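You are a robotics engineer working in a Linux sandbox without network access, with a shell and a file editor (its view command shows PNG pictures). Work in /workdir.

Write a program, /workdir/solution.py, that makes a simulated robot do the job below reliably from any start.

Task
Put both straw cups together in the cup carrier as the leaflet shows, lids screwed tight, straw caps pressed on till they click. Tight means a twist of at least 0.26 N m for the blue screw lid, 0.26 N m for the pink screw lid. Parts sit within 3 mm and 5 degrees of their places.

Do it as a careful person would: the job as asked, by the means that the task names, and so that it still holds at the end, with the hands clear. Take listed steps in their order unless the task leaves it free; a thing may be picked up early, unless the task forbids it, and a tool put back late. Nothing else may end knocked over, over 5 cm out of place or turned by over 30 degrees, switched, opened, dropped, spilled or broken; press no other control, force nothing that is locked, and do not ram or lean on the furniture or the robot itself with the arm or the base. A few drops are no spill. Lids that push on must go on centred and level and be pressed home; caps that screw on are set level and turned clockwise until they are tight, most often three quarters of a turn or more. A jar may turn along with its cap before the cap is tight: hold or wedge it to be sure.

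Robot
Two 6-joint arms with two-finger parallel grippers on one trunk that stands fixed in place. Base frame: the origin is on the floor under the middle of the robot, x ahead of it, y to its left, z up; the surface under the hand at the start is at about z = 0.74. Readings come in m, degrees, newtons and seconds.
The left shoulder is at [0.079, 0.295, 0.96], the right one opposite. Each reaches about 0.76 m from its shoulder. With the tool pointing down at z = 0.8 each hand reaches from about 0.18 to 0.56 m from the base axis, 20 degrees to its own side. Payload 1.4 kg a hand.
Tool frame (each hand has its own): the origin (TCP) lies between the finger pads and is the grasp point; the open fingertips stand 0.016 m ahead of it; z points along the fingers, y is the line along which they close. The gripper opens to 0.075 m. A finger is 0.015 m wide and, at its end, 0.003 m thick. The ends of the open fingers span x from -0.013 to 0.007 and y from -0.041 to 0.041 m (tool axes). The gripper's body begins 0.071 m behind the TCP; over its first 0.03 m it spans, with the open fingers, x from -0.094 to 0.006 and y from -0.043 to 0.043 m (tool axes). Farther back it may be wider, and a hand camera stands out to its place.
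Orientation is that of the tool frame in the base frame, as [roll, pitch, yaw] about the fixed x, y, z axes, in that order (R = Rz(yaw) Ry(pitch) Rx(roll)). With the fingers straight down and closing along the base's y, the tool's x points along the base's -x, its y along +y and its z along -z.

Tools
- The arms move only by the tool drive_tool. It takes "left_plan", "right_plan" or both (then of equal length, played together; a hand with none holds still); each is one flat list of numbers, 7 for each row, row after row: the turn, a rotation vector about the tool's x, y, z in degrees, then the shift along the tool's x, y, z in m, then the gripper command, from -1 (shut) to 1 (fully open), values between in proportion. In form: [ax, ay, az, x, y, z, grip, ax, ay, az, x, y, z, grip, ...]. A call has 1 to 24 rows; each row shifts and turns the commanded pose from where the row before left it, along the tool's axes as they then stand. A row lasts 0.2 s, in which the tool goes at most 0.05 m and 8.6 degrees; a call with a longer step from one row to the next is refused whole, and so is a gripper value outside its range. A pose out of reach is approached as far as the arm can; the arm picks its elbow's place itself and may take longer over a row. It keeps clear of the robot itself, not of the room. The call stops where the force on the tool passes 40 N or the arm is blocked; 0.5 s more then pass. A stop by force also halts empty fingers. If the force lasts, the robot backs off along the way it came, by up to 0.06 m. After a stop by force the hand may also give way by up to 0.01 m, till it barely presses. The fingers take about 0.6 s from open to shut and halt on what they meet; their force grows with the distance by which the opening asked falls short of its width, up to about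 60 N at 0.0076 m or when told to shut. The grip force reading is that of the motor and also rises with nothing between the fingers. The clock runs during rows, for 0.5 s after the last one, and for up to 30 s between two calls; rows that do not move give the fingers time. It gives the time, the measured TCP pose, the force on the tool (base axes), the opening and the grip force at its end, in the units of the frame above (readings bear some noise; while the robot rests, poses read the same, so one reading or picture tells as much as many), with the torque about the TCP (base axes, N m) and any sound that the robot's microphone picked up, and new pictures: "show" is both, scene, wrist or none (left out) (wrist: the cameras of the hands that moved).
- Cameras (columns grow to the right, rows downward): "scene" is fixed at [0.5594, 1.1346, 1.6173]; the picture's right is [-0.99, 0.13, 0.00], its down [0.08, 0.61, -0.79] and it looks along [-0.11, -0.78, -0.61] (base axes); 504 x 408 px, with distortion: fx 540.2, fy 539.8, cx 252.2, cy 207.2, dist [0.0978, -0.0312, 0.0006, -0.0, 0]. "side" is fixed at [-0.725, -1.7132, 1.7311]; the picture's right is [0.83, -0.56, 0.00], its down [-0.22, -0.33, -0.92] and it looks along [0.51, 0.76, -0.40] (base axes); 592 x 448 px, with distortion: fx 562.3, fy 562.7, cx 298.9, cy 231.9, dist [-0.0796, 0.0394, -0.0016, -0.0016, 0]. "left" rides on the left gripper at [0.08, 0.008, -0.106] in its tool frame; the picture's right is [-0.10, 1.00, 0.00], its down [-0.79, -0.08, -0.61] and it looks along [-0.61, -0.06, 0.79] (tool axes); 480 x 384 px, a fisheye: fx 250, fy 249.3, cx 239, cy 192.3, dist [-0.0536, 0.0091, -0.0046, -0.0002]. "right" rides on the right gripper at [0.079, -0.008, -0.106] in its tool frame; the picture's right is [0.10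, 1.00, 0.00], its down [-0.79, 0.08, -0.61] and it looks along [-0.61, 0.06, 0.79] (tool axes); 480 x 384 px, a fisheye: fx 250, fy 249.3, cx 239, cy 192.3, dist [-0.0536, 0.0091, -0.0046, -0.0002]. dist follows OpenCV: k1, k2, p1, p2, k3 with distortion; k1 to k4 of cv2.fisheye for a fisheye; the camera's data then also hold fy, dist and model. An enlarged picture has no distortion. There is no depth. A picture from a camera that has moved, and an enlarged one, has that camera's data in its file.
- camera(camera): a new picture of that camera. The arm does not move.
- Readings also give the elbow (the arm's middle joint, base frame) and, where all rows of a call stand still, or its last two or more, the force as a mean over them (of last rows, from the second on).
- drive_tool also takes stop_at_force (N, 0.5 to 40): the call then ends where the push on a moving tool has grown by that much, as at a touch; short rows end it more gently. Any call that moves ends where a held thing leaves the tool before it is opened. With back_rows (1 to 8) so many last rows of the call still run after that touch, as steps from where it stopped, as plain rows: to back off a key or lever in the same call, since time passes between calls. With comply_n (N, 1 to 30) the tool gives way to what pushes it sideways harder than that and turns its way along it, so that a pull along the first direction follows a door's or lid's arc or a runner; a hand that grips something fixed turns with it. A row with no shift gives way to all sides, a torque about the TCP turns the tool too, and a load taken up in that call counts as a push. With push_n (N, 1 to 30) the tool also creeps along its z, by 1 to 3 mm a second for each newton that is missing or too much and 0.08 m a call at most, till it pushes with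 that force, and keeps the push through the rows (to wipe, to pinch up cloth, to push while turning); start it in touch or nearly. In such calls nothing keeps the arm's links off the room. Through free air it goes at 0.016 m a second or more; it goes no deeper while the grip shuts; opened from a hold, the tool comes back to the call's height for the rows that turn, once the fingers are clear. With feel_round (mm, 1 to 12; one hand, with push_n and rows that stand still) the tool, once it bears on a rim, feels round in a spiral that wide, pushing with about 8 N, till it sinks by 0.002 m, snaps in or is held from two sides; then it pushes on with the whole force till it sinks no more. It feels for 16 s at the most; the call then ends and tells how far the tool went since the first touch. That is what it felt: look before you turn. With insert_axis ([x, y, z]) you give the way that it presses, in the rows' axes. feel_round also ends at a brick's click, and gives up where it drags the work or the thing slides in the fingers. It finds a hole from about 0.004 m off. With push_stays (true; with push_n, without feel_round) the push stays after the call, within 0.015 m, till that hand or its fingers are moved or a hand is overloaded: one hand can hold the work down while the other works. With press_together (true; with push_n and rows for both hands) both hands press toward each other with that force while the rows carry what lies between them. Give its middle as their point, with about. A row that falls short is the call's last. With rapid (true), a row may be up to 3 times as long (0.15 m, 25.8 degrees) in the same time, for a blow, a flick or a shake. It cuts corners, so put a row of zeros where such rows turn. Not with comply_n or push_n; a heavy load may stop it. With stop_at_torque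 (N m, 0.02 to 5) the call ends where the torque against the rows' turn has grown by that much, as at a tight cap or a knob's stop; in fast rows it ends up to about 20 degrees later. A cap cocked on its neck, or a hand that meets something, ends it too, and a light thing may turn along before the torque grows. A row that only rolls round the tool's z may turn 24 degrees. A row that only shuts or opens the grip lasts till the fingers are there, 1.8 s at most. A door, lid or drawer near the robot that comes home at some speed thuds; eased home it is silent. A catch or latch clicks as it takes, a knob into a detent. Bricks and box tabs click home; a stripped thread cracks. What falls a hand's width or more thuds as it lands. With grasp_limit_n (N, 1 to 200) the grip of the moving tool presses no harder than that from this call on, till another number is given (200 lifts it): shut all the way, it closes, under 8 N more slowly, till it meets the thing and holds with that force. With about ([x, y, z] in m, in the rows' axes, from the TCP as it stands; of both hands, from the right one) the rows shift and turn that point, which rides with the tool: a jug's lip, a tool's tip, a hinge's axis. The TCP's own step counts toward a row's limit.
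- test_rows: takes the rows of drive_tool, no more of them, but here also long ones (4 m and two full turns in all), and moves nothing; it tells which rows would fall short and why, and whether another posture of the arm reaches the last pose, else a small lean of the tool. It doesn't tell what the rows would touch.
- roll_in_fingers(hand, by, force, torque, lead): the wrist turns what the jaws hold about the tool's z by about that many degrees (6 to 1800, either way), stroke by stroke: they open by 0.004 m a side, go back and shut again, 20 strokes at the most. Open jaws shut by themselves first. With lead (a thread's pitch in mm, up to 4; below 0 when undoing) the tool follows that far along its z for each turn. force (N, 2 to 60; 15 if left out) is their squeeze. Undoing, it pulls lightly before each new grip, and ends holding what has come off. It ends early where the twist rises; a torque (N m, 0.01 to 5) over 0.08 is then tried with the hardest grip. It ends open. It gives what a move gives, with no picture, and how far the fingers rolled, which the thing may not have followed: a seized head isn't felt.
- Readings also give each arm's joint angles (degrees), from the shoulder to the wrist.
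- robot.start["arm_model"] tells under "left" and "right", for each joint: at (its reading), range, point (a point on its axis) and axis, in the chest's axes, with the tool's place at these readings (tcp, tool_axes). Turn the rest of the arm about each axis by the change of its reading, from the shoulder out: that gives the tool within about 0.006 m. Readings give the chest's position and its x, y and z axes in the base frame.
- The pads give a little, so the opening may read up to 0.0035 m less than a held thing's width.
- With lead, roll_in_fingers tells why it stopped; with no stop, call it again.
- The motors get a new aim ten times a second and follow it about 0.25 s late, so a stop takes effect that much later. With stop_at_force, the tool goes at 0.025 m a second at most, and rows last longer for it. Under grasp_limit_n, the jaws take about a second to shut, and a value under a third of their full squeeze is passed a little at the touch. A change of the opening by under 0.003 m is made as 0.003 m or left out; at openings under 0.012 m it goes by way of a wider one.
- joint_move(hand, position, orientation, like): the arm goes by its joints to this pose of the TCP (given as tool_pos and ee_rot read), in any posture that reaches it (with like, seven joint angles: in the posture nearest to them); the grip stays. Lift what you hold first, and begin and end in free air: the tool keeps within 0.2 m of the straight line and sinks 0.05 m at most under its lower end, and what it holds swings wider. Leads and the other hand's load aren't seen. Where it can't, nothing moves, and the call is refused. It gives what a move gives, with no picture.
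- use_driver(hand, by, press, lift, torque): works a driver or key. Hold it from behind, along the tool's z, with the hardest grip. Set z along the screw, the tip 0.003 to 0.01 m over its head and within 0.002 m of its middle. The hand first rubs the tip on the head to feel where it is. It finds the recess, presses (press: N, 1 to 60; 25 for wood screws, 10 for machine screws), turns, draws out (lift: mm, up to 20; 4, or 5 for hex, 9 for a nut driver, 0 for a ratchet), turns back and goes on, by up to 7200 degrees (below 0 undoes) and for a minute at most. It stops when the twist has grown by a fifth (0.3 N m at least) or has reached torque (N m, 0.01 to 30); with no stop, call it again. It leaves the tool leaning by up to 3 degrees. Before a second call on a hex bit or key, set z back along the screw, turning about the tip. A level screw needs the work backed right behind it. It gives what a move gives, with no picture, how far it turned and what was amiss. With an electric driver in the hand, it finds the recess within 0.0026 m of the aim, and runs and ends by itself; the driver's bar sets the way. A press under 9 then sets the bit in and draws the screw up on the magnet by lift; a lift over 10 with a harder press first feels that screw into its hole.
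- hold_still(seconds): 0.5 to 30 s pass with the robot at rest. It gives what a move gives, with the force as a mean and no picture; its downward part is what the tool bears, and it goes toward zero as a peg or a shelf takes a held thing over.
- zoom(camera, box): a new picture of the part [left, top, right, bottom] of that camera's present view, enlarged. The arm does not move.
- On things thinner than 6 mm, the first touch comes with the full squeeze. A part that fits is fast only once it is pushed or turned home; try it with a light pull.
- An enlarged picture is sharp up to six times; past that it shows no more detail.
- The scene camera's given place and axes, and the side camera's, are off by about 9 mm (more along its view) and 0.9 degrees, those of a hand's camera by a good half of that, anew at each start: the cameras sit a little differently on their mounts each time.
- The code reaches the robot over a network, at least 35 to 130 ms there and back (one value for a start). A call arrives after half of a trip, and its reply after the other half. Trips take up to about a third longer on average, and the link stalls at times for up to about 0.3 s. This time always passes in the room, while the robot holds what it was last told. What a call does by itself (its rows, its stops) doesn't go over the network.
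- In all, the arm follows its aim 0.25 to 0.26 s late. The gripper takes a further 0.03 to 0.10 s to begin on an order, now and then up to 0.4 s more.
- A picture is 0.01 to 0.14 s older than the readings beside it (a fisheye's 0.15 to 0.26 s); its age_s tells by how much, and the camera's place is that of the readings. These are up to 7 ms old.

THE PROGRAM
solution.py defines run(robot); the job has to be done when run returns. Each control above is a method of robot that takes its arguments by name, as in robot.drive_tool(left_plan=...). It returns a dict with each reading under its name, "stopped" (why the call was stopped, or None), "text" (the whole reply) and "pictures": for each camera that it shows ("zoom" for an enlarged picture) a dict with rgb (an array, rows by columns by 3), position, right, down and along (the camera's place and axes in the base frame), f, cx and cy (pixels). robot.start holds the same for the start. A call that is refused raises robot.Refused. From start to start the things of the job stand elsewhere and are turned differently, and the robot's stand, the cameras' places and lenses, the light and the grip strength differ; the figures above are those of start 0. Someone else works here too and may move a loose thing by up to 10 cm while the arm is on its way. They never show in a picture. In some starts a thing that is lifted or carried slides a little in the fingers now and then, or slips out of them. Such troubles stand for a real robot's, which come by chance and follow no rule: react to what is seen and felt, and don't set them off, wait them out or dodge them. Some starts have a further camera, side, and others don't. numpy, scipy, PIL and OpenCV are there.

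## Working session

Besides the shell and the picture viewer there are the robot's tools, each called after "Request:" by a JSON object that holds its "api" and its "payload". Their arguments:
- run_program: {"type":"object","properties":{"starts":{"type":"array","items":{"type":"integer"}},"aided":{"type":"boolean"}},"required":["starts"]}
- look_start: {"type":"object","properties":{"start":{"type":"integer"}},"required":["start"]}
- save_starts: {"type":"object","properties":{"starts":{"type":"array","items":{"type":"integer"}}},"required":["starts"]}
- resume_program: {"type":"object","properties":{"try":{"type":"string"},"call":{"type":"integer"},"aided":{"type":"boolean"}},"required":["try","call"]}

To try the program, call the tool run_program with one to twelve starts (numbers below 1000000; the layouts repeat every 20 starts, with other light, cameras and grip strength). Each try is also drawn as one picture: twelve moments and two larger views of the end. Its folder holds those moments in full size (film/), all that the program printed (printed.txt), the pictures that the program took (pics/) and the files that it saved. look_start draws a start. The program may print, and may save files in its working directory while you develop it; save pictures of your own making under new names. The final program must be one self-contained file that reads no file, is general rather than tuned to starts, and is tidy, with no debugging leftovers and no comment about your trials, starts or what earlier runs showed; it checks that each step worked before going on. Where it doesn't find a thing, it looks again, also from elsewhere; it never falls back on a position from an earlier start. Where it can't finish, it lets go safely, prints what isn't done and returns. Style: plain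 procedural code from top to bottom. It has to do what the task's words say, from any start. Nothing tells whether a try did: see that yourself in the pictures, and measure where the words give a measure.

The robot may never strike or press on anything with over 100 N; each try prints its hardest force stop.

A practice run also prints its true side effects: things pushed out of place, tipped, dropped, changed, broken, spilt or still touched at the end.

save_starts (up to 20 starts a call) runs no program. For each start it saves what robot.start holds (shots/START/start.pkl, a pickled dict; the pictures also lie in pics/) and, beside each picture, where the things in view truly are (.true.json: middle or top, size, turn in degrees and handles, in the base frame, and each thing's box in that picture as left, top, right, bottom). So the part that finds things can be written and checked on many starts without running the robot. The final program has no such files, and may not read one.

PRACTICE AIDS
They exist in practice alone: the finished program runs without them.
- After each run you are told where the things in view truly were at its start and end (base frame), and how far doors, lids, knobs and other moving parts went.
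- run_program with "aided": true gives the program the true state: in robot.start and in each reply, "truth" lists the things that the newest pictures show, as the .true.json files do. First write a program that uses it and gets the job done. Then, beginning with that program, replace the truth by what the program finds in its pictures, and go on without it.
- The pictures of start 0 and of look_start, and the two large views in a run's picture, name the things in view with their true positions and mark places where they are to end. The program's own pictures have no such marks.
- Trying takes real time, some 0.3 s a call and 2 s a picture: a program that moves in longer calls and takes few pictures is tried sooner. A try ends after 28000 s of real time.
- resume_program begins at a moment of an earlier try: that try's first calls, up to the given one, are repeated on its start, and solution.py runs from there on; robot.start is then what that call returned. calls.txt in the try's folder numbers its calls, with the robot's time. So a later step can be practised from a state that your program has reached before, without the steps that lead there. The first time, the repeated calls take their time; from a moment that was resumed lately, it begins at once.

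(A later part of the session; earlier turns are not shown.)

```bash
cd /workdir; cat src/g_skills.py
```

```text
# ---------------------------------------------------------------- picking and setting

BUMPER_SQUEEZED = 0.051
GRIP_FORCE = {"cup": 30, "basket": 25, "lid": 40, "straw": 35, "cap": 30}
TOLERANCE = {"bumper": 0.001, "cup": 0.001, "basket": 0.001, "lid": 0.0008, "straw": 0.0006, "cap": 0.0006}
# How far over its seat a part may come to rest before it is let go or fastened.
PROUD = {"bumper": 0, "cup": 0, "basket": 0.004, "lid": 0.0055, "straw": 0, "cap": 0.001}
# The depths at which a part is looked at as it goes in.
STAGES = {"bumper": (0.006,), "cup": (0.006, 0.016), "basket": (0.006, 0.016), "lid": (0.006,),
          "straw": (0.006, 0.016, 0.074), "cap": (0.006,)}
# Where to aim, in millimetres across and along the jaws, as one try follows another.
AIMS = [(0, 0), (0, 0), (1, 0), (-1, 0), (0, 1), (0, -1), (2, 0), (-2, 0)]


def pinch_point(tool):
    return tool[0] + PINCH * tool[1][:, 2]


def close_up(name, point):
    return point, WIDTH[things[name]["kind"]] / 2 + 0.018


def reach(robot, hand, goal):
    """Move to a pose through free air, and again while the readings say that it was missed."""
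    for within in (0.0016, 0.0016, 0.0018, 0.0022, 0.0026, 0.003):
        if np.linalg.norm(pinch_point(true_pose(hand)) - pinch_point(goal)) < within:
            return
        move(robot, hand, goal)
    if np.linalg.norm(pinch_point(true_pose(hand)) - pinch_point(goal)) > 0.008:
        raise Trouble(f"the {hand} hand does not get there")


def expect(robot, name, hand, *spots):
    """Look at a part that stands somewhere."""
    if name not in look(robot, hand, *spots):
        things[name]["lost"] = True
        raise Trouble("it is not where it was")


def holding(hand, kind):
    return kind == "bumper" or arms[hand]["gap"] > WIDTH[kind] - 0.0055


def pinch(robot, name, grip, force):
    """Shut the fingers on a part, which then rides with the hand."""
    part, hand = things[name], grip.hand
    if part["kind"] == "bumper":
        set_gap(robot, hand, BUMPER_SQUEEZED)
    else:
        shut(robot, hand, force)
    if not holding(hand, part["kind"]):
        part["lost"] = True
        raise Trouble("the fingers missed it")
    p, R = compose(inverse(true_pose(hand)), part["pose"])
    part.update(held=hand, grip=grip, in_hand=(p - point_on((p, R), grip.height) * [0, 1, 0], R), pivot=grip.height, loose=3)


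def let_go(robot, name, gap):
    part = things[name]
    hand = part["held"]
    part.update(held=None, pivot=0, doubt=freedom(part, 2, 8))
    jostled(name)
    set_gap(robot, hand, gap)


def approach(robot, name, grip, spin, hover=HOVER):
    """Bring the open fingers round a part. The other hand makes room, unless it holds something."""
    hand = grip.hand

    def over(height):
        return shifted(grasp_pose(things[name]["pose"], grip, spin), height * UP)

    if arms[other_hand(hand)]["grip"] > -1:
        park(robot, other_hand(hand))
    arms[hand]["grip"] = 2 * opening(things[name]["kind"], grip.skew) / WIDE_OPEN - 1
    travel(robot, hand, over(hover))
    expect(robot, name, hand, (pinch_point(over(0)), 0.05))
    if np.linalg.norm((true_pose(hand)[0] - over(0)[0])[:2]) > 0.004:
        move(robot, hand, over(hover - 0.008))
    move(robot, hand, over(0.002))
    expect(robot, name, hand)
    reach(robot, hand, over(0))


def check_hold(robot, name, *spots):
    """Look at a held part and make sure that it is still there. Returns the names of the things seen."""
    part = things[name]
    hand, kind = part["held"], part["kind"]
    if kind == "straw" and part["loose"] > 0.5:
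        spots += ((point_on(held_pose(name), 0.11), 0.025),)
    seen = look(robot, hand, *spots) if holding(hand, kind) else []
    if name not in seen and part["loose"] < 1 and holding(hand, kind):
        part["loose"] = 3
        seen = look(robot, hand, *spots)
    if not holding(hand, kind) or kind == "bumper" and name not in seen:
        part.update(pose=resting(kind, pinch_point(true_pose(hand))), lost=True)
        let_go(robot, name, opening(kind))
        raise Trouble("it has slipped out of the fingers")
    return seen


def held_pose(name):
    return compose(true_pose(things[name]["held"]), things[name]["in_hand"])


def pick(robot, name, grip, spin):
    """Grip a part and lift it clear."""
    part = things[name]
    approach(robot, name, grip, spin)
    pinch(robot, name, grip, GRIP_FORCE.get(part["kind"]))
    jostled(name)
    lift = way_out(part["kind"], part["on"]) * (part["pose"][1][:, 2] if part["on"] == BASE[name] else UP)
    part.update(on=None, turned=0)
    move(robot, grip.hand, shifted(true_pose(grip.hand), lift), 0.07)
    check_hold(robot, name, close_up(name, held_pose(name)[0]))


def tool_for(name, pose, like):
    """The tool pose, turned much like another, that puts a held part at a pose."""
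    p, R = things[name]["in_hand"]
    turned = swing(like[1] @ R[:, 2], pose[1][:, 2]) @ like[1]
    return pose[0] - turned @ p, turned


def withdraw(robot, name):
    """Let go of a part, take the fingers up and see how it has come to rest."""
    part = things[name]
    hand, height = part["held"], PINCH_HEIGHT[part["kind"]]
    let_go(robot, name, max(arms[hand]["gap"], WIDTH[part["kind"]]) + 0.014)
    rise(robot, hand, 0.035)
    if part["on"]:
        part.update(pivot=height, doubt=doubt_of([2, 2, 0], [2, 2, 2]))
    expect(robot, name, hand, close_up(name, point_on(part["pose"], height)))


def set_down(robot, name, places):
    """Leave a held part on the table, at the first of some poses that the hand can reach."""
    part = things[name]
    hand, grip = part["held"], part["grip"]
    for pose in places:
        for _, spin in grips_at(name, pose, None, [grip]).values():
            travel(robot, hand, shifted(grasp_pose(pose, grip, spin), 0.025 * UP))
            check_hold(robot, name)
            follow(robot, {hand: line(hand, shifted(grasp_pose(pose, grip, spin), -0.001 * UP))}, 0.04)
            part["pose"] = pose
            withdraw(robot, name)
            return
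    raise Trouble("there is no place to set it down")


def put_aside(robot, name):
    """Leave a held part at any free place, standing if it can stand."""
    kind, spots = things[name]["kind"], free_spots(name)
    rests = [(heading, 90) for heading in range(0, 360, 30)]
    rests.insert(len(rests) * (kind == "straw"), (0, 0))
    set_down(robot, name, (resting(kind, spot, *rest) for rest in rests for spot in spots))


def landing(name, aim):
    """Where a held part's foot lands beside a point if the shoulder alone lowers it, and its height over it.

    Also how a degree of each joint changes these three, and the foot's shift for each metre of height.
    """
    hand, foot = things[name]["held"], held_pose(name)[0]
    points, axes, _ = chain(hand, joints_for(hand, true_pose(hand)))
    moves = np.radians(np.cross(axes, foot - points))
    arc = moves[1] / moves[1, 2]
    along_arc = np.eye(3) - np.outer(arc * [1, 1, 0], UP)
    return along_arc @ (foot - aim), moves @ along_arc.T, arc


def nudge(robot, hand, offset, effects):
    """Cancel a small offset with the one or two joints that can do so most exactly."""
    options = []
    for joints in [*combinations((0, 2, 3, 4, 5), 1), *combinations((0, 2, 3, 4, 5), 2)]:
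        turns, lever = np.zeros(6), effects[list(joints), :2]
        turns[list(joints)] = np.linalg.solve(lever @ lever.T + 0.0004 ** 2 * np.eye(len(joints)), -lever @ offset[:2])
        after = offset + turns @ effects
        slop = (turns != 0) * np.where(turns * arms[hand]["lag"] > 0, 0.04, 0.1) * np.linalg.norm(effects[:, :2], axis=1)
        spoilt = np.r_[after[:2], slop, 0.0003 * turns, max(0, abs(after[2] - 0.0045) - 0.002)]
        options.append((spoilt @ spoilt, turns))
    turns = min(options, key=lambda option: option[0])[1]
    trace("   nudge", 1000 * offset, turns)
    turn_joints(robot, hand, turns)
    arms[hand]["aim"] = arms[hand]["q"] + arms[hand]["lag"] + SAG


def watch_mouth(robot, name):
    """Look at a held part and at the opening that it is to enter. Returns the pose in which it meets that."""
    seen = check_hold(robot, name, close_up(name, mouth_of(name)[0]))
    if lost(BASE[name]) or not set(seen) & set(stack_under(BASE[name])):
        things["carrier"]["lost"] = True
        raise Trouble("its place is not where it was")
    return mouth_of(name)


def align(robot, name, like, bias=0):
    """Bring a held part just over its opening, looking at both until they line up."""
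    hand, kind = things[name]["held"], things[name]["kind"]
    for _ in range(5):
        aim, R = shifted(watch_mouth(robot, name), bias)
        offset, _, arc = landing(name, aim)
        miss, lean = np.hypot(*offset[:2]), angle(held_pose(name)[1][:, 2], R[:, 2])
        trace("align", name, 1000 * offset, round(lean, 1), "in hand", 1000 * point_on(things[name]["in_hand"], things[name]["pivot"]))
        if miss > 0.045:
            raise Trouble("its place has moved")
        if miss > 0.004 or lean > 2.5 or not 0.001 < offset[2] < 0.008:
            over = tool_for(name, (aim + 0.0045 * arc, R), like)
            if (miss > 0.005 or lean > 4) and not things[name]["on"]:
                move(robot, hand, shifted(over, 0.007 * UP))
            move(robot, hand, over, 0.05)
        elif miss < TOLERANCE[kind]:
            return
        for _ in range(3):
            offset, effects, _ = landing(name, aim)
            if np.hypot(*offset[:2]) < 0.6 * TOLERANCE[kind]:
                break
            nudge(robot, hand, offset, effects)


def sink(robot, name, depth):
    """Lower a lined-up part by the shoulder alone, to so deep in its opening."""
    for most in (0.016, 0.004):
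        offset, effects, _ = landing(name, mouth_of(name)[0])
        if depth + offset[2] > 0.0015:
            turn_joints(robot, things[name]["held"], np.eye(6)[1] * -min(depth + offset[2], most) / effects[1, 2])


def enter(robot, name, like):
    """Lower a lined-up part into its opening and on to its seat. Returns whether it got there."""
    part = things[name]
    hand, kind = part["held"], part["kind"]
    for depth in STAGES[kind]:
        if depth == STAGES[kind][0]:
            sink(robot, name, depth)
        else:
            follow(robot, {hand: line(hand, tool_for(name, shifted(mouth_of(name), -depth * UP), like))}, 0.05)
        part["loose"] = 0.7
        jostled(BASE[name], 0.7)
        miss = -watch_mouth(robot, name)[0] + held_pose(name)[0]
        trace("entering", name, 1000 * miss, arms[hand]["force"])
        if miss[2] > -max(0.0015, depth - 0.008) or np.hypot(*miss[:2]) > 0.005 + 0.08 * max(0, depth - 0.016):
            return False
    for slack in (0.003, 0.006):
        follow(robot, {hand: line(hand, tool_for(name, shifted(seat_of(name), -0.001 * UP), like))}, 0.06)
        trace("down", name, 1000 * (held_pose(name)[0] - seat_of(name)[0]), arms[hand]["force"])
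        if (held_pose(name)[0] - seat_of(name)[0])[2] < PROUD[kind] + slack:
            return True
    return False


def lift_out(robot, name):
    """Take a held part up till it is clear of its opening."""
    part = things[name]
    above = held_pose(name)[0] - seat_of(name)[0]
    lift = way_out(part["kind"], BASE[name]) - above[2] if np.hypot(*above[:2]) < 0.05 else 0
    rise(robot, part["held"], max(lift, 0.012))
    part["loose"] = 3
    jostled(BASE[name])


def insert(robot, name):
    """Carry a held part to its opening, put it in and let go."""
    part, seat = things[name], seat_of(name)
    axis = part["in_hand"][1][:, 2]
    grip = part["grip"]._replace(tilt=np.degrees(np.arctan2(-axis[0], -axis[2])))
    ways = {} if grip.skew else grips_at(name, seat, BASE[name], [grip])
    if not ways:
        raise Trouble("this grip does not reach its place")
    like = grasp_pose(seat, grip, ways[grip][1])
    travel(robot, part["held"], tool_for(name, shifted(seat, way_out(part["kind"], BASE[name]) * UP), like))
    if part["kind"] in SLENDER:
        stand_by(robot, name)
    part["loose"] = 3
    jaws = unit(like[1][:, 1] * [1, 1, 0])
    for across, along in AIMS:
        align(robot, name, like, (across * np.cross(UP, jaws) + along * jaws) / 1000)
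        if enter(robot, name, like):
            part.update(pose=shifted(seat_of(name), thread_left(name) * UP), on=BASE[name])
            withdraw(robot, name)
            return
        lift_out(robot, name)
    raise Trouble("it does not go in")


def settled(name):
    """Whether a part rests on its seat. If so, the map takes the part's height and axis from that."""
    part, seat = things[name], seat_of(name)
    kind = part["kind"]
    height = STRAW_PIVOT if kind == "straw" else PINCH_HEIGHT[kind]
    miss, lean = point_on(part["pose"], height) - point_on(seat, height), angle(part["pose"][1][:, 2], seat[1][:, 2])
    if part["on"] == BASE[name]:  # dev
        trace("settled?", name, 1000 * miss, round(lean, 1), round(angle(part["pose"][1][:, 2], UP), 1))
    astray = np.hypot(*miss[:2]) > (0.008 if kind == "lid" else 0.004)
    amiss = astray or abs(miss[2] - PROUD[kind] / 2) > PROUD[kind] / 2 + 0.004 or lean > (8 if kind in SLENDER else 5)
    if part["on"] != BASE[name] or amiss and not part["turned"]:
        return False
    part.update(pose=shifted(home_pose(name), miss * [1, 1, 0]), pivot=0, doubt=freedom(part, 1))
    return True


# ---------------------------------------------------------------- fastening
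# A lid is run down its thread with one hand; once it is snug, the cup turns along. Then the other
# hand holds the cup. The twist that is read holds the wrist's friction too, so twice the least is asked.

TIGHT = 0.26
THREAD_TURN = 455
THREAD_HEIGHT = 0.0045
FREE_TURNING = 560


def thread_left(name):
    """How far a lid has yet to sink on its thread."""
    part = things[name]
    return (part["kind"] == "lid") * THREAD_HEIGHT * max(0, 1 - part.get("turned", 0) / THREAD_TURN)


def arc(name, grip, first, last):
    """The path along which a grip turns round a lid."""
    spins = np.linspace(first, last, 2 + int(abs(last - first) / 3))
    return {grip.hand: [joints_for(grip.hand, grasp_pose(things[name]["pose"], grip, spin)) for spin in spins]}


def regrip(robot, name, grip, spin, first):
    """Let go of a lid and take the fingers back to where a stroke begins."""
    let_go(robot, name, WIDE_OPEN)
    move_freely(robot, arc(name, grip, spin, first))
    expect(robot, name, grip.hand)
    reach(robot, grip.hand, grasp_pose(things[name]["pose"], grip, first))


def screw(robot, name):
    """Turn a lid clockwise in long strokes, pressing the cup down so that it stays."""
    lid = things[name]
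    grip, first, last = plan_stroke(name)
    trace("screw", grip, first, last)
    approach(robot, name, grip, first)
    while True:
        pinch(robot, name, grip, 60)
        last = max(last, first - 20 - FREE_TURNING + lid["turned"])
        follow(robot, arc(name, grip, first, last), force=14)
        trace("   turned", arms[grip.hand]["force"], arms[grip.hand]["torque"])
        lid["turned"] += first - last
        lid["pose"] = np.r_[lid["pose"][0][:2], seat_of(name)[0][2] + thread_left(name)], np.eye(3)
        unload(robot, grip.hand)
        trace("stroke", lid["turned"], lid["pose"][0])
        if lid["turned"] >= FREE_TURNING:
            break
        regrip(robot, name, grip, last, first)
    withdraw(robot, name)


def wring(robot, poses, twist):
    """Command the holding and the turning hand to their poses, each set ahead by its side of a twist."""
    aims = {}
    for (hand, pose), side in zip(poses.items(), (-1, 1)):
        q = true_joints(hand, pose)
        aims[hand] = np.linspace(arms[hand]["aim"], q + SAG + deflection(hand, q, 0, side * twist), 3)[1:]
        arms[hand]["lag"] = np.zeros(6)
    send(robot, aims)


def tighten(robot, name):
    """Hold a cup with one hand and turn its lid with the other, step by step, until it is tight."""
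    lid = things[name]
    hold, side, grip, first = plan_tightening(name)
    holder, hand = hold.hand, grip.hand
    approach(robot, name, hold, side, HOLD_HOVER)
    shut(robot, holder, 35)
    jostled(name)
    if not holding(holder, "cup"):
        raise Trouble("the fingers missed its cup")
    approach(robot, name, grip, first)
    for _ in range(15):
        pinch(robot, name, grip, 60)
        fixed, (p, R), axis, twist = true_pose(holder), true_pose(hand), lid["pose"][0], 0
        for turn in np.arange(3, SHORT_STROKE + 4, 2.5):
            wring(robot, {holder: fixed, hand: (axis + about("z", -turn) @ (p - axis), about("z", -turn) @ R)}, twist)
            twist = max(0, arms[hand]["torque"][2])
            trace("   wring", turn, arms[hand]["force"], arms[hand]["torque"], arms[holder]["force"], arms[holder]["torque"], arms[hand]["gap"], arms[holder]["gap"], 1000 * (true_pose(holder)[0] - fixed[0]), 1000 * (true_pose(hand)[0] - p))
            if twist > 2 * TIGHT:
                lid["tight"] = True
                break
        wring(robot, {holder: fixed, hand: true_pose(hand)}, 0)
        trace("stroke", turn, twist)
        if lid.get("tight"):
            break
        regrip(robot, name, grip, first - turn, first)
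    withdraw(robot, name)
    park(robot, hand)
    set_gap(robot, holder, WIDE_OPEN)
    rise(robot, holder, HOLD_HOVER)


def click(robot, name):
    """Take a cap anew from above, set its straw upright and press, ever harder, until the cap is heard to snap on."""
    cap = things[name]
    ways = grips_at(name, cap["pose"], cap["on"], [Grip(hand, 0.013, tilt) for hand in HANDS for tilt in range(-20, 60, 5)])
    if not ways:
        raise Trouble("no hand can press it")
    grip = min(ways, key=lambda grip: ways[grip][0] + abs(grip.tilt - 5) / 5)
    hand = grip.hand
    trace("click", grip, ways[grip])
    approach(robot, name, grip, ways[grip][1])
    pinch(robot, name, grip, 50)
    stand_by(robot, name)
    align(robot, name, true_pose(hand))
    sink(robot, name, 0.0005)
    things[BASE[name]]["pose"] = seat_of(BASE[name])
    cap["pose"], pose = seat_of(name), true_pose(hand)
    for force in (12, 20, 28, 34, 39):
        press(robot, hand, force, pose)
        trace("   press", force, arms[hand]["force"])
        if snapped() or arms[hand]["force"][2] > 34:
            break
    unload(robot, hand, pose)
    cap["pressed"] += 1
    withdraw(robot, name)


def snapped():
    return any("snap" in sound or "click" in sound for sound in heard)
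```

```bash
cd /workdir; cat src/d_look.py src/e_find.py
```

```text
# ---------------------------------------------------------------- keeping the map up to date
# Each thing has a pose with a covariance ("doubt") and may rest "on" another, be "held" by a
# hand or be "lost". A held part's pose in the hand is as uncertain as it is "loose". A part that
# is "home" has only its play, in millimetres; a straw can also sway about the hole in its lid.
# One camera can't tell how far off a slender part is, so both hands look at those.

PLAY = {"bumper": 0.55, "cup": 0.25, "basket": 0.9, "lid": 0.2, "straw": 0.6, "cap": 0.3}
STRAW_PIVOT = 0.079
SLENDER = ("straw", "cap")


def doubt_of(turn, shift, axes=np.eye(3)):
    """A covariance from spreads in degrees about, and millimetres along, some axes."""
    spread = np.kron(np.eye(2), axes) * np.r_[np.radians(turn), np.array(shift) / 1000]
    return spread @ spread.T


def upright(thing):
    return thing["pose"][1][2, 2] > 0.7


def freedom(thing, shift, turn=0.3):
    """The covariance of a thing that may have slid by so many millimetres on what bears it."""
    kind = thing["kind"]
    lean = 0.8 if kind == "straw" and thing["on"] == "stand" else 0
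    if kind in PROFILE and upright(thing):
        turn = 0
    return doubt_of([lean, lean, turn], [shift, shift, 0.1])


def stack_under(name):
    """The names of a thing and of all that bears it."""
    return [name] + stack_under(things[name]["on"]) if name else []


def lost(name):
    return any(things[other]["lost"] for other in stack_under(name))


def known(hand=None):
    """The things whose place is known; of held ones, only that in this hand."""
    return {name: thing for name, thing in things.items() if not lost(name) and thing["held"] in (None, hand)}


def put(name, pose):
    """Give a thing a new pose; what it bears goes along."""
    change = compose(pose, inverse(things[name]["pose"]))
    if things[name]["kind"] in PROFILE:
        change = pose[0] - things[name]["pose"][0], np.eye(3)
    for other, thing in things.items():
        if name in stack_under(other)[1:]:
            thing["pose"] = compose(change, thing["pose"])
    things[name]["pose"] = pose


def jostled(name, shift=1.5):
    """Allow for a push on all that stands together with a thing."""
    for other, thing in things.items():
        if stack_under(other)[-1] == stack_under(name)[-1]:
            sway = 1.5 * shift * (thing["kind"] == "straw" and thing["home"] and other in stack_under(name))
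            thing["doubt"] = thing["doubt"] + freedom(thing, shift, shift) + doubt_of([sway, sway, 0], [0] * 3)


def take_view(robot, hand, spots=()):
    """The hand camera's picture once the arm is at rest, with enlargements of spots given as (point, radius)."""
    arm = arms[hand]
    for _ in range(3):
        pictures = [robot.camera(camera=hand)["pictures"][hand]]
        place, axes = compose(tool_at(hand, arm["q"]), nominal_mount(hand))
        if angle(pictures[0]["along"], axes[:, 2]) < 0.3 and np.linalg.norm(pictures[0]["position"] - place) < 0.0016:
            break
        send(robot, {hand: []})
    camera = compose(true_pose(hand), arm["mount"])
    height, width = pictures[0]["rgb"].shape[:2]
    for point, radius in spots:
        u, v = pixels(pictures[0], camera, point)[0]
        half = np.clip(pictures[0]["f"] * radius / np.linalg.norm(point - camera[0]), 40, 110)
        box = [int(np.clip(value, 0, limit)) for value, limit in
               ((u - half, width), (v - half, height), (u + half, width), (v + half, height))]
        if min(box[2] - box[0], box[3] - box[1]) > 45:
            pictures.append(robot.zoom(camera=hand, box=box)["pictures"]["zoom"])
    return view_of(hand, pictures)


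def view_of(hand, pictures):
    arm, other = arms[hand], other_hand(hand)
    body, fingers = arm_spheres(other, joints_for(other, true_pose(other)), arms[other]["gap"])
    spheres = np.vstack([body + [0, 0, 0, 0.004], fingers + [0, 0, 0, 0.0015]])
    read = tool_at(hand, arm["q"])
    return dict(hand=hand, posture=posture(hand, arm["q"]), read=read, gap=arm["gap"], raw=pictures,
                other=spheres[np.linalg.norm(spheres[:, :3] - read[0], axis=1) < 0.3])


def made_ready(views):
    """Prepare the views' pictures and set their tool poses as expected. Returns those poses' covariance."""
    twists, doubt = errors_at([view["posture"] for view in views])
    for view, twist in zip(views, twists):
        if "pictures" not in view:
            view["pictures"] = [prepare(picture, view["hand"], view["gap"]) for picture in view["raw"]]
        view["mount"] = arms[view["hand"]]["mount"]
        view["tool"] = view["expected"] = twisted(view["read"], twist)
    return doubt + np.kron(np.eye(len(views)), doubt_of([0.25] * 3, [1.2] * 3))


def fixes_from(views, doubt, after):
    """What a fit, with these covariances before and after, tells of each arm's error."""
    fixes = []
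    for i, view in enumerate(views):
        own = np.s_[6 * i:6 * i + 6, 6 * i:6 * i + 6]
        information = np.linalg.inv(after[own]) - np.linalg.inv(doubt[own])
        surprise = np.linalg.solve(doubt[own], twist_between(view["expected"], view["tool"]))
        fixes.append(dict(view["posture"], information=information,
                          evidence=information @ twist_between(view["read"], view["tool"]) + surprise))
    return fixes


def trial_item(views, name, slide=0, turn=0):
    """A copy of a thing to be fitted; a held one may have slid or turned between the fingers."""
    item, view, both = dict(things[name], name=name), views[0], len(views) > 1
    kind = item["kind"]
    if item["home"] and not item["held"]:
        doubt = freedom(item, PLAY[kind]) + doubt_of([0] * 3, UP * (kind == "lid"))
        if kind == "straw":
            doubt[:2, :2] = item["doubt"][:2, :2] + np.radians(0.6 if both else 0.1) ** 2 * np.eye(2)
        return dict(item, tied=True, doubt=doubt, pivot=STRAW_PIVOT * (kind == "straw"))
    if not item["held"]:
        return dict(item, doubt=item["doubt"] + freedom(item, 0.3, 0.1))
    (p, R), turned, loose = item["in_hand"], about("y", turn), max(item["loose"], 0.5 * both)
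    item["pose"] = compose(view["tool"], (PINCH * UP + turned @ (p - slide * R[:, 2] - PINCH * UP), turned @ R))
    axis, jaws = item["pose"][1][:, 2], view["tool"][1][:, 1]
    blind = unit(pivot_of(item) - compose(view["tool"], view["mount"])[0]) * (kind in SLENDER and not both)
    across = block_diag(np.eye(3) - np.outer(axis, axis), np.eye(3) - np.outer(blind, blind))
    turns, shifts = ([0.15, 0.5 * both, 0.15], [0.6, 0.08, 0.6]) if kind == "cap" else ([0.4, 1.5, 0.4], [0.6, 0.3, 0.6])
    item["doubt"] = loose ** 2 * across @ doubt_of(turns, shifts, view["tool"][1]) @ across
    if kind == "bumper":
        item["squeeze"] = np.eye(3) - np.outer(jaws, jaws) * max(0, 1 - view["gap"] / WIDTH["bumper"])
    return item


def find_in_hand(view, name):
    """Try several ways in which a held part may have slipped, and keep the one that fits best."""
    doubt, best, others = made_ready([view]), None, list(known().values())
    slips = [(slide, 0) for slide in (0, 0.005, 0.011, -0.005)]
    slips += [(0, turn) for turn in (5, -5, 13, -13, 25, -25) if things[name]["kind"] != "cap"]
    for slide, turn in slips:
        item = trial_item([view], name, slide, turn)
        fit([dict(view)], doubt, [item], 7, others)
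        if best is None or merit(item) > merit(best) + 0.08:
            best = item
        if support(best) > 0.75:
            break
    trace("   in hand", name, round(support(best), 2), best["shown"], slide, turn)
    if support(best) > 0.3:
        things[name]["in_hand"] = compose(inverse(view["tool"]), best["pose"])


def find_nearby(view, name, others):
    """Seek a thing a little way from where it was. Returns whether it is there."""
    thing = things[name]
    item = dict(thing, doubt=thing["doubt"] + freedom(thing, 6, 3))
    fit([dict(view, expected=view["tool"])], doubt_of([0.1] * 3, [0.5] * 3), [item], 16, others)
    if support(item) < 0.5 or item["shown"][0] < 20:
        return False
    put(name, item["pose"])
    jostled(name, 2)
    return True


def take_in(views):
    """Correct the map and the arms' errors from views, and mark as lost what is clearly not where it was.

    What the first view's hand holds is fitted too. Returns the names of the things that are seen.
    """
    present, held = known(views[0]["hand"]), held_by(views[0]["hand"])
    blockers = [present.pop("leaflet")] if "leaflet" in present else []
    names = sorted(present, key=lambda name: len(stack_under(name)))
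    for name in names:
        if things[name]["home"] and not things[name]["held"]:
            things[name]["pose"] = home_pose(name)
    if held and things[held]["loose"] > 1:
        find_in_hand(views[0], held)
    missing, widest, seen = {}, 7, []
    for _ in range(4):
        doubt = made_ready(views)
        items = [trial_item(views, name) for name in names if not set(stack_under(name)) & set(missing)]
        if not items:
            return seen
        after = fit(views, doubt, items, widest, blockers)
        poor = [item for item in items if item["shown"].sum() >= 24 and support(item) < 0.3 and not item.get("tied")]
        fitting, shown = (sum(item[key] for item in items) for key in ("fitting", "shown"))
        if poor and widest == 7 and (fitting < 0.4 * shown).any():
            widest = 16
            continue
        for item in poor:
            others = blockers + [other for other in items if other is not item]
            if item["held"] or not find_nearby(views[item["shown"].argmax()], item["name"], others):
                missing[item["name"]] = item
        if not poor:
            break
    trace("   missing", {name: (item["shown"], round(support(item), 2)) for name, item in missing.items()}) if missing else 0
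    learn(fixes_from(views, doubt, after))
    for i, item in enumerate(items, len(views)):
        name, shown = item["name"], item["shown"].sum() >= 10 and support(item) >= 0.3
        seen += [name] * bool(shown)
        if shown and item["held"]:
            things[name].update(pose=item["pose"], in_hand=compose(inverse(views[0]["tool"]), item["pose"]), loose=0.05)
        elif shown or "carrier" in stack_under(name) and (item.get("tied") or not item["on"]):
            put(name, item["pose"])
            things[name]["doubt"] = after[6 * i:6 * i + 6, 6 * i:6 * i + 6]
    for name, item in missing.items():
        if seen and item["shown"].sum() >= 40 and support(item) < 0.17 and not item["on"] and not item["held"]:
            things[name]["lost"] = True
    return seen


def look(robot, hand, *spots):
    """Take a hand's view into the map, and the other's if that is watching. Returns the names of the things seen."""
    hands = [hand] + [other_hand(hand)] * arms[other_hand(hand)]["watching"]
    return take_in([take_view(robot, each, spots) for each in hands])


# ---------------------------------------------------------------- finding things

WANTED = {"carrier": ("carrier", "white"), "stand": ("stand", "wood"), "leaflet": ("leaflet", "white"),
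          **{f"{colour} {kind}": (kind, "white" if kind == "basket" else colour) for colour in COLOURS for kind in PROFILE}}
BASE = {f"{colour} {kind}": f"{colour} {base}" if base else "carrier" for colour in COLOURS
        for kind, base in zip(PROFILE, (None, "bumper", "cup", "cup", "lid", "straw"))}
WORK_AREA = (np.array([0.18, -0.64]), np.array([0.85, 0.64]))
LYING_LEAN = {"basket": 3.7, "straw": 1.4}
LEAFLET_LEAN = 60
STRAW_HOLE = np.array([0.03, 0, 0.005])
# Where the left hand first looks from, the right one opposite: x, y, z, tip outward, turn.
SURVEY = [(0.34, 0.39, 0.975, 0, 0), (0.48, 0.37, 0.99, 15, 0), (0.47, 0.14, 0.99, 15, 0),
          (0.35, 0.13, 0.98, 0, 0), (0.36, 0.17, 0.95, 10, -75)]
SEARCH_SPOTS = [np.array([x, y, TABLE]) for x in (0.28, 0.46, 0.64) for y in (-0.5, -0.25, 0, 0.25, 0.5)]


def resting(kind, spot, heading=0, tip=0):
    """The pose of a round part on the table, tipped by 0, 90 or 180 degrees toward a heading."""
    radii, heights = np.transpose(PROFILE[kind]) / 1000
    R = about("z", heading) @ about("y", tip - (tip == 90) * LYING_LEAN.get(kind, 0))
    lowest = (heights * R[2, 2] - radii * np.hypot(*R[:2, 2])).min()
    return np.array([*(spot[:2] - R[:2, 2] * heights[-1] / 2), TABLE - lowest]), R


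def patches(view, colour, height):
    """The patches of a colour as they would lie at a height: middle, area and heading of each."""
    picture, camera = view["pictures"][0], compose(view["tool"], view["mount"])
    if colour not in picture:
        tone = tones(picture["image"])[..., CHANNEL[colour]]
        if colour == "white":
            tone = cv2.morphologyEx(tone, cv2.MORPH_TOPHAT, np.ones((13, 13)))
        picture[colour] = []
        for level in (0.35, 0.6, 0.9):
            mask = cv2.morphologyEx(((tone > level) & picture["free"]).view(np.uint8), cv2.MORPH_CLOSE, np.ones((5, 5)))
            outlines = cv2.findContours(mask, cv2.RETR_LIST, cv2.CHAIN_APPROX_SIMPLE)[0]
            picture[colour] += [outline[:, 0] for outline in outlines if cv2.contourArea(outline) > 20]
    for outline in picture[colour]:
        points = on_level(picture, camera, outline, TABLE + height)[:, :2]
        m = cv2.moments(cv2.convexHull(1000 * points.astype(np.float32)))
        spot = np.array([m["m10"], m["m01"]]) / max(m["m00"], 1) / 1000
        slant = np.linalg.norm(spot - camera[0][:2]) / (camera[0][2] - TABLE - height)
        if slant < 1.6 and (spot > WORK_AREA[0]).all() and (spot < WORK_AREA[1]).all():
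            yield spot, m["m00"], np.degrees(np.arctan2(2 * m["mu11"], m["mu20"] - m["mu02"])) / 2, slant


def guesses(view, kind, colour, tips):
    """Poses that a thing may have, going by the patches of colour in a view."""
    if kind == "carrier":
        for label, side in zip(COLOURS, (-1, 1)):
            for spot, area, heading, _ in patches(view, label, CARRIER[2] / 1000):
                for R in (about("z", heading), about("z", heading + 180)) if 300 < area < 1000 else ():
                    yield np.r_[spot, TABLE] - R @ [side * POCKET[0] / 1000, np.mean(LABEL[1:]) / 1000, 0], R
    elif kind == "leaflet":
        R = about("z", -90) @ about("x", LEAFLET_LEAN)
        for label, across in zip(COLOURS, LEAFLET_DISC):
            disc = R @ [across / 1000, LEAFLET_DISC[2] / 1000, 0]
            for spot, area, _, _ in patches(view, label, disc[2]):
                if 1000 < area < 5000 and spot[0] > 0.55:
                    yield np.r_[spot - disc[:2], TABLE], R
    elif kind == "stand":
        for spot, area, heading, _ in patches(view, colour, STAND[2] / 2000):
            if 5000 < area < 18000:
                R = about("z", heading)
                yield np.r_[spot, TABLE], R @ about("z", 180 * (R[:, 0] @ things["stand"]["pose"][1][:, 0] < 0))
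    else:
        width, length = 2 * max(PROFILE[kind])[0], PROFILE[kind][-1][1]
        for tip in tips:
            for spot, area, heading, slant in patches(view, colour, (width if tip == 90 else length) / 2000):
                if tip == 90 and 0.4 < area / (width * length * np.hypot(1, slant)) < 1.7:
                    for turn in range(0, 360, 180 if length > 1.5 * width else 60):
                        yield resting(kind, spot, heading + turn, tip)
                elif tip != 90 and kind != "straw" and 0.45 < area / (0.79 * width ** 2 + width * length * slant) < 1.5:
                    yield resting(kind, spot, 0, tip)
        for spot, area, _, _ in patches(view, colour, length / 1000) if kind in ("cup", "basket") and 0 in tips else ():
            if 0.3 < area / (0.79 * width ** 2) < 1.4:
                yield resting(kind, spot)


def perches(name):
    """What a part may rest on other than the table, and its poses there."""
    kind, base = things[name]["kind"], BASE.get(name)
    if kind == "straw" and not lost("stand"):
        for side in (-1, 1):
            yield "stand", (compose(things["stand"]["pose"], (STRAW_HOLE * [side, 1, 1], np.eye(3)))[0], np.eye(3))
    if "in_hand" in things[name] and not lost(base):
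        for lift in (0, ENTRY[kind] / 2, ENTRY[kind]):
            yield base, shifted(seat_of(name), lift * UP)


def overlaps(item):
    """Whether an item on the table stands where a known thing does."""
    spot = np.r_[middle(item), 0.004][None]
    return not item["on"] and any(distances(spot, boxes_of({name: thing})).min() < 0 for name, thing in known().items())


def search(views, name, tips=(0,)):
    """Fit a thing wherever the views suggest it. Returns the fitted items that hold up."""
    made_ready(views)
    (kind, colour), tried, found = WANTED[name], [], []
    axis, others = 2 if kind in PROFILE else 0, list(known(views[0]["hand"]).values())
    for on, pose in [*perches(name), *((None, pose) for view in views for pose in guesses(view, kind, colour, tips))]:
        item = dict(kind=kind, colour=colour, pose=pose, on=on, pivot=PROFILE[kind][-1][1] / 2000 if axis else 0)
        if overlaps(item) or not on and any(np.linalg.norm(pose[0] - p) < 0.012 and angle(pose[1][:, axis], R[:, axis]) < 25
                                            for p, R in tried):
            continue
        item["doubt"] = freedom(item, 1.5 if on else 12, 20) + (on == BASE.get(name, "")) * doubt_of([4, 4, 0], [2, 2, 4])
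        near = sorted(views, key=lambda view: -in_sight(view, item))
        tried.append(pose)
        for count in (1, 4)[:len(views)]:
            item.update(pose=pose, views=[dict(view) for view in near[:count]])
            fit(item["views"], made_ready(item["views"]), [item], 5 if on == "stand" else 12, others)
            if support(item) < 0.3 or overlaps(item):
                break
        else:
            found.append(dict(item, name=name))
        tried.append(item["pose"])
    return found


def in_sight(view, thing):
    """A measure of how well a view shows a thing."""
    camera, picture = compose(view["tool"], view["mount"]), view["pictures"][0]
    points = edges_of(thing, camera[0])[0][::4]
    u, v = np.clip(pixels(picture, camera, points), 0, np.array(picture["free"].shape[::-1]) - 1).astype(int).T
    clear = picture["free"][v, u] & ~hidden(points, camera[0], known().values())
    return clear.sum() / max(1, len(clear)) / np.linalg.norm(middle(thing) - camera[0])


def merit(item):
    """How well an item fits; those on the neighbouring tables count for less."""
    return item["fitting"].sum() / (item["shown"].sum() + 40) - 4 * max(0, abs(item["pose"][0][1]) - 0.57)


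def anchor(views):
    """Find the carrier with each hand, which ties both to one map. Returns whether that worked."""
    best = []
    for hand in HANDS:
        found = [item for view in views if view["hand"] == hand for item in search([view], "carrier")]
        best.append(max(found, key=merit, default=None))
        if best[-1] is None or merit(best[-1]) < 0.45:
            return False
    things["carrier"].update(pose=best[0]["pose"], lost=False, doubt=freedom(best[0], 0.1, 0.1))
    for item in best:
        view = item["views"][0]
        tool = compose(things["carrier"]["pose"], compose(inverse(item["pose"]), view["tool"]))
        doubt = made_ready([view])
        view["tool"] = tool
        learn(fixes_from([view], doubt, fit([view], doubt, [dict(things["carrier"])], 5)))
    return True


def refit(views, widest):
    """Fit all known things and the views together, and learn the arms' errors anew from that."""
    made_ready(views)
    for view in views:
        view["expected"] = view["read"]
    postures, present = [view["posture"] for view in views], known().values()
    items = [dict(thing, doubt=freedom(thing, 40, 10)) for thing in present]
    doubt = covariance(postures, postures)
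    information = np.linalg.inv(fit(views, doubt, items, widest))
    information[:len(doubt), :len(doubt)] -= np.linalg.inv(doubt + 1e-12 * np.eye(len(doubt)))
    blocks = [information[i:i + 6, i:i + 6] for i in range(0, len(information), 6)]
    errors.clear()
    learn([dict(view["posture"], information=block, evidence=block @ twist_between(view["read"], view["tool"]))
           for view, block in zip(views, blocks)])
    for thing, item, block in zip(present, items, blocks[len(views):]):
        thing.update(pose=item["pose"], doubt=np.linalg.inv(block) + freedom(thing, 1, 0.5))


def identify(views, names, tips=None):
    """Put into the map those of some lost things that the views show, the surest first."""
    found = []
    for name in names:
        found += search(views, name, tips or ((90,) if things[name]["kind"] == "cap" else (0,)))
    for item in sorted(found, key=lambda item: -merit(item) - 0.06 * (upright(item) and item["kind"] != "cap")):
        name = item["name"]
        trace("   cand", name, item["on"], item["pose"][0], item["pose"][1][:, 2], round(merit(item), 2), item["shown"])
        if things[name]["lost"] and merit(item) > 0.4 and not overlaps(item):
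            put(name, item["pose"])
            things[name].update(on=item["on"], lost=False, home=False, sought=False, pivot=0, doubt=freedom(item, 3, 5))
            jostled(name)


def survey(robot):
    """Look over the table with both hands and make the map."""
    for name, (kind, colour) in WANTED.items():
        things[name] = dict(kind=kind, colour=colour, pose=(np.array([0.45, 0, 0]), np.eye(3)), doubt=np.zeros((6, 6)),
                            on=None, held=None, lost=True, home=False, turned=0, pressed=0)
    views = [view_of(hand, [robot.start["pictures"][hand]]) for hand in HANDS]
    for offset in (0, -0.03, 0.02):
        for x, y, z, tip, turn in SURVEY:
            goals = {hand: (np.array([x + offset, y * SIDE[hand], z + abs(offset)]),
                            about("z", turn * SIDE[hand]) @ about("y", -tip) @ FINGERS_DOWN) for hand in HANDS}
            move_freely(robot, {hand: dense([arms[hand]["q"], joints_for(hand, goals[hand])]) for hand in HANDS}, still=2)
            views += [take_view(robot, hand) for hand in HANDS]
        for hand in HANDS:
            calibrate_camera(hand, [view["raw"][0] for view in views if view["hand"] == hand], WIDE_OPEN)
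        if anchor(views):
            break
    else:
        raise Trouble("the carrier is nowhere to be seen")
    refit(views, 12)
    for kinds in (("leaflet", "stand", "cup", "bumper", "lid"), ("leaflet", "stand", *PROFILE)):
        identify(views, [name for name, thing in things.items() if thing["lost"] and thing["kind"] in kinds])
        refit(views, 7)


def outlooks(hand, spot, world):
    """Tool poses that give a close view of a spot: for each, what speaks against it, the pose and the camera's place."""
    others = [thing for thing in known().values() if np.linalg.norm(middle(thing) - spot) > 0.01]
    load, out = load_spheres(hand), spot - arm_base(hand)
    for tip, turn, distance in product((0, 15, 30, 42, 55), (0, -20, 20, -40, 40, -80, 80), (0.19, 0.23, 0.28, 0.34, 0.41)):
        R = about("z", np.degrees(np.arctan2(out[1], out[0])) + turn) @ about("y", -tip) @ FINGERS_DOWN
        eye = spot - distance * R @ about("y", -13)[:, 2]
        pose = eye - R @ arms[hand]["mount"][0], R
        cost, (q,) = joint_strain(hand, [pose])
        if cost < np.inf and pose[0][2] > TABLE + 0.16 and clearance(hand, q, arms[hand]["gap"], world, load=load) > 0.025:
            yield cost + 40 * distance + 6 * hidden(spot[None], eye, others)[0] + abs(q - arms[hand]["q"]).max() / 60, pose, eye


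def outlook(spot):
    """The hand and the tool pose that give the best close view of a spot."""
    hands = [hand for hand in HANDS if held_by(hand)] or HANDS
    options = [(cost, hand, pose) for hand in hands for cost, pose, _ in outlooks(hand, spot, obstacles(hand))]
    return min(options, key=lambda option: option[0], default=(0, None, None))[1:]


def stand_by(robot, name):
    """Have the idle hand watch a held part over its seat from another side."""
    holder, seat, options = things[name]["held"], seat_of(name), []
    hand, spot = other_hand(holder), point_on(seat, PROFILE[things[name]["kind"]][-1][1] / 1000)
    world, drop = obstacles(hand, parked=False), np.r_[seat[0] - held_pose(name)[0], 0]
    world["arm"] = [np.vstack([spheres, spheres + drop]) + [0, 0, 0, 0.015] for spheres in world["arm"]]
    first_sight = unit(spot - compose(true_pose(holder), arms[holder]["mount"])[0])
    for cost, pose, eye in outlooks(hand, spot, world):
        cost += 12 * (unit(spot - eye) @ first_sight) ** 2 + ((angle(eye - spot, UP) - 58) / 12) ** 2
        options.append((cost + 10 * behind_spheres(spot[None], eye, world["arm"][0])[0], pose))
    if options:
        travel(robot, hand, min(options, key=lambda option: option[0])[1])
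        arms[hand]["watching"] = True
    trace("stand by", hand, len(options), *[(round(min(o[0] for o in options), 1), round(np.linalg.norm(e - spot), 2), round(angle(e - spot, UP)), round(angle(spot - e, first_sight))) for e in [compose(true_pose(hand), arms[hand]["mount"])[0]] if options])


def find(robot, name):
    """Look for a thing, first where it was and then all over the table, until a close view shows it."""
    thing = things[name]
    spots = sorted(SEARCH_SPOTS, key=lambda spot: np.linalg.norm(spot - middle(thing)))
    if middle(thing)[2] > TABLE:
        spots.insert(0, middle(thing))
    for _ in range(len(spots)):
        spot = spots.pop(0)
        hand, pose = outlook(spot)
        if hand:
            park(robot, other_hand(hand))
            travel(robot, hand, pose)
            thing["lost"] = True
            view = take_view(robot, hand, [(spot, EXTENT[thing["kind"]] + 0.025)])
            take_in([view])
            identify([view], [name], (0, 90, 180))
        if not thing["lost"]:
            if np.linalg.norm(middle(thing) - spot) < 0.02:
                return
            spots.insert(0, middle(thing))
    raise Trouble(f"the {name} is nowhere to be seen")
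```

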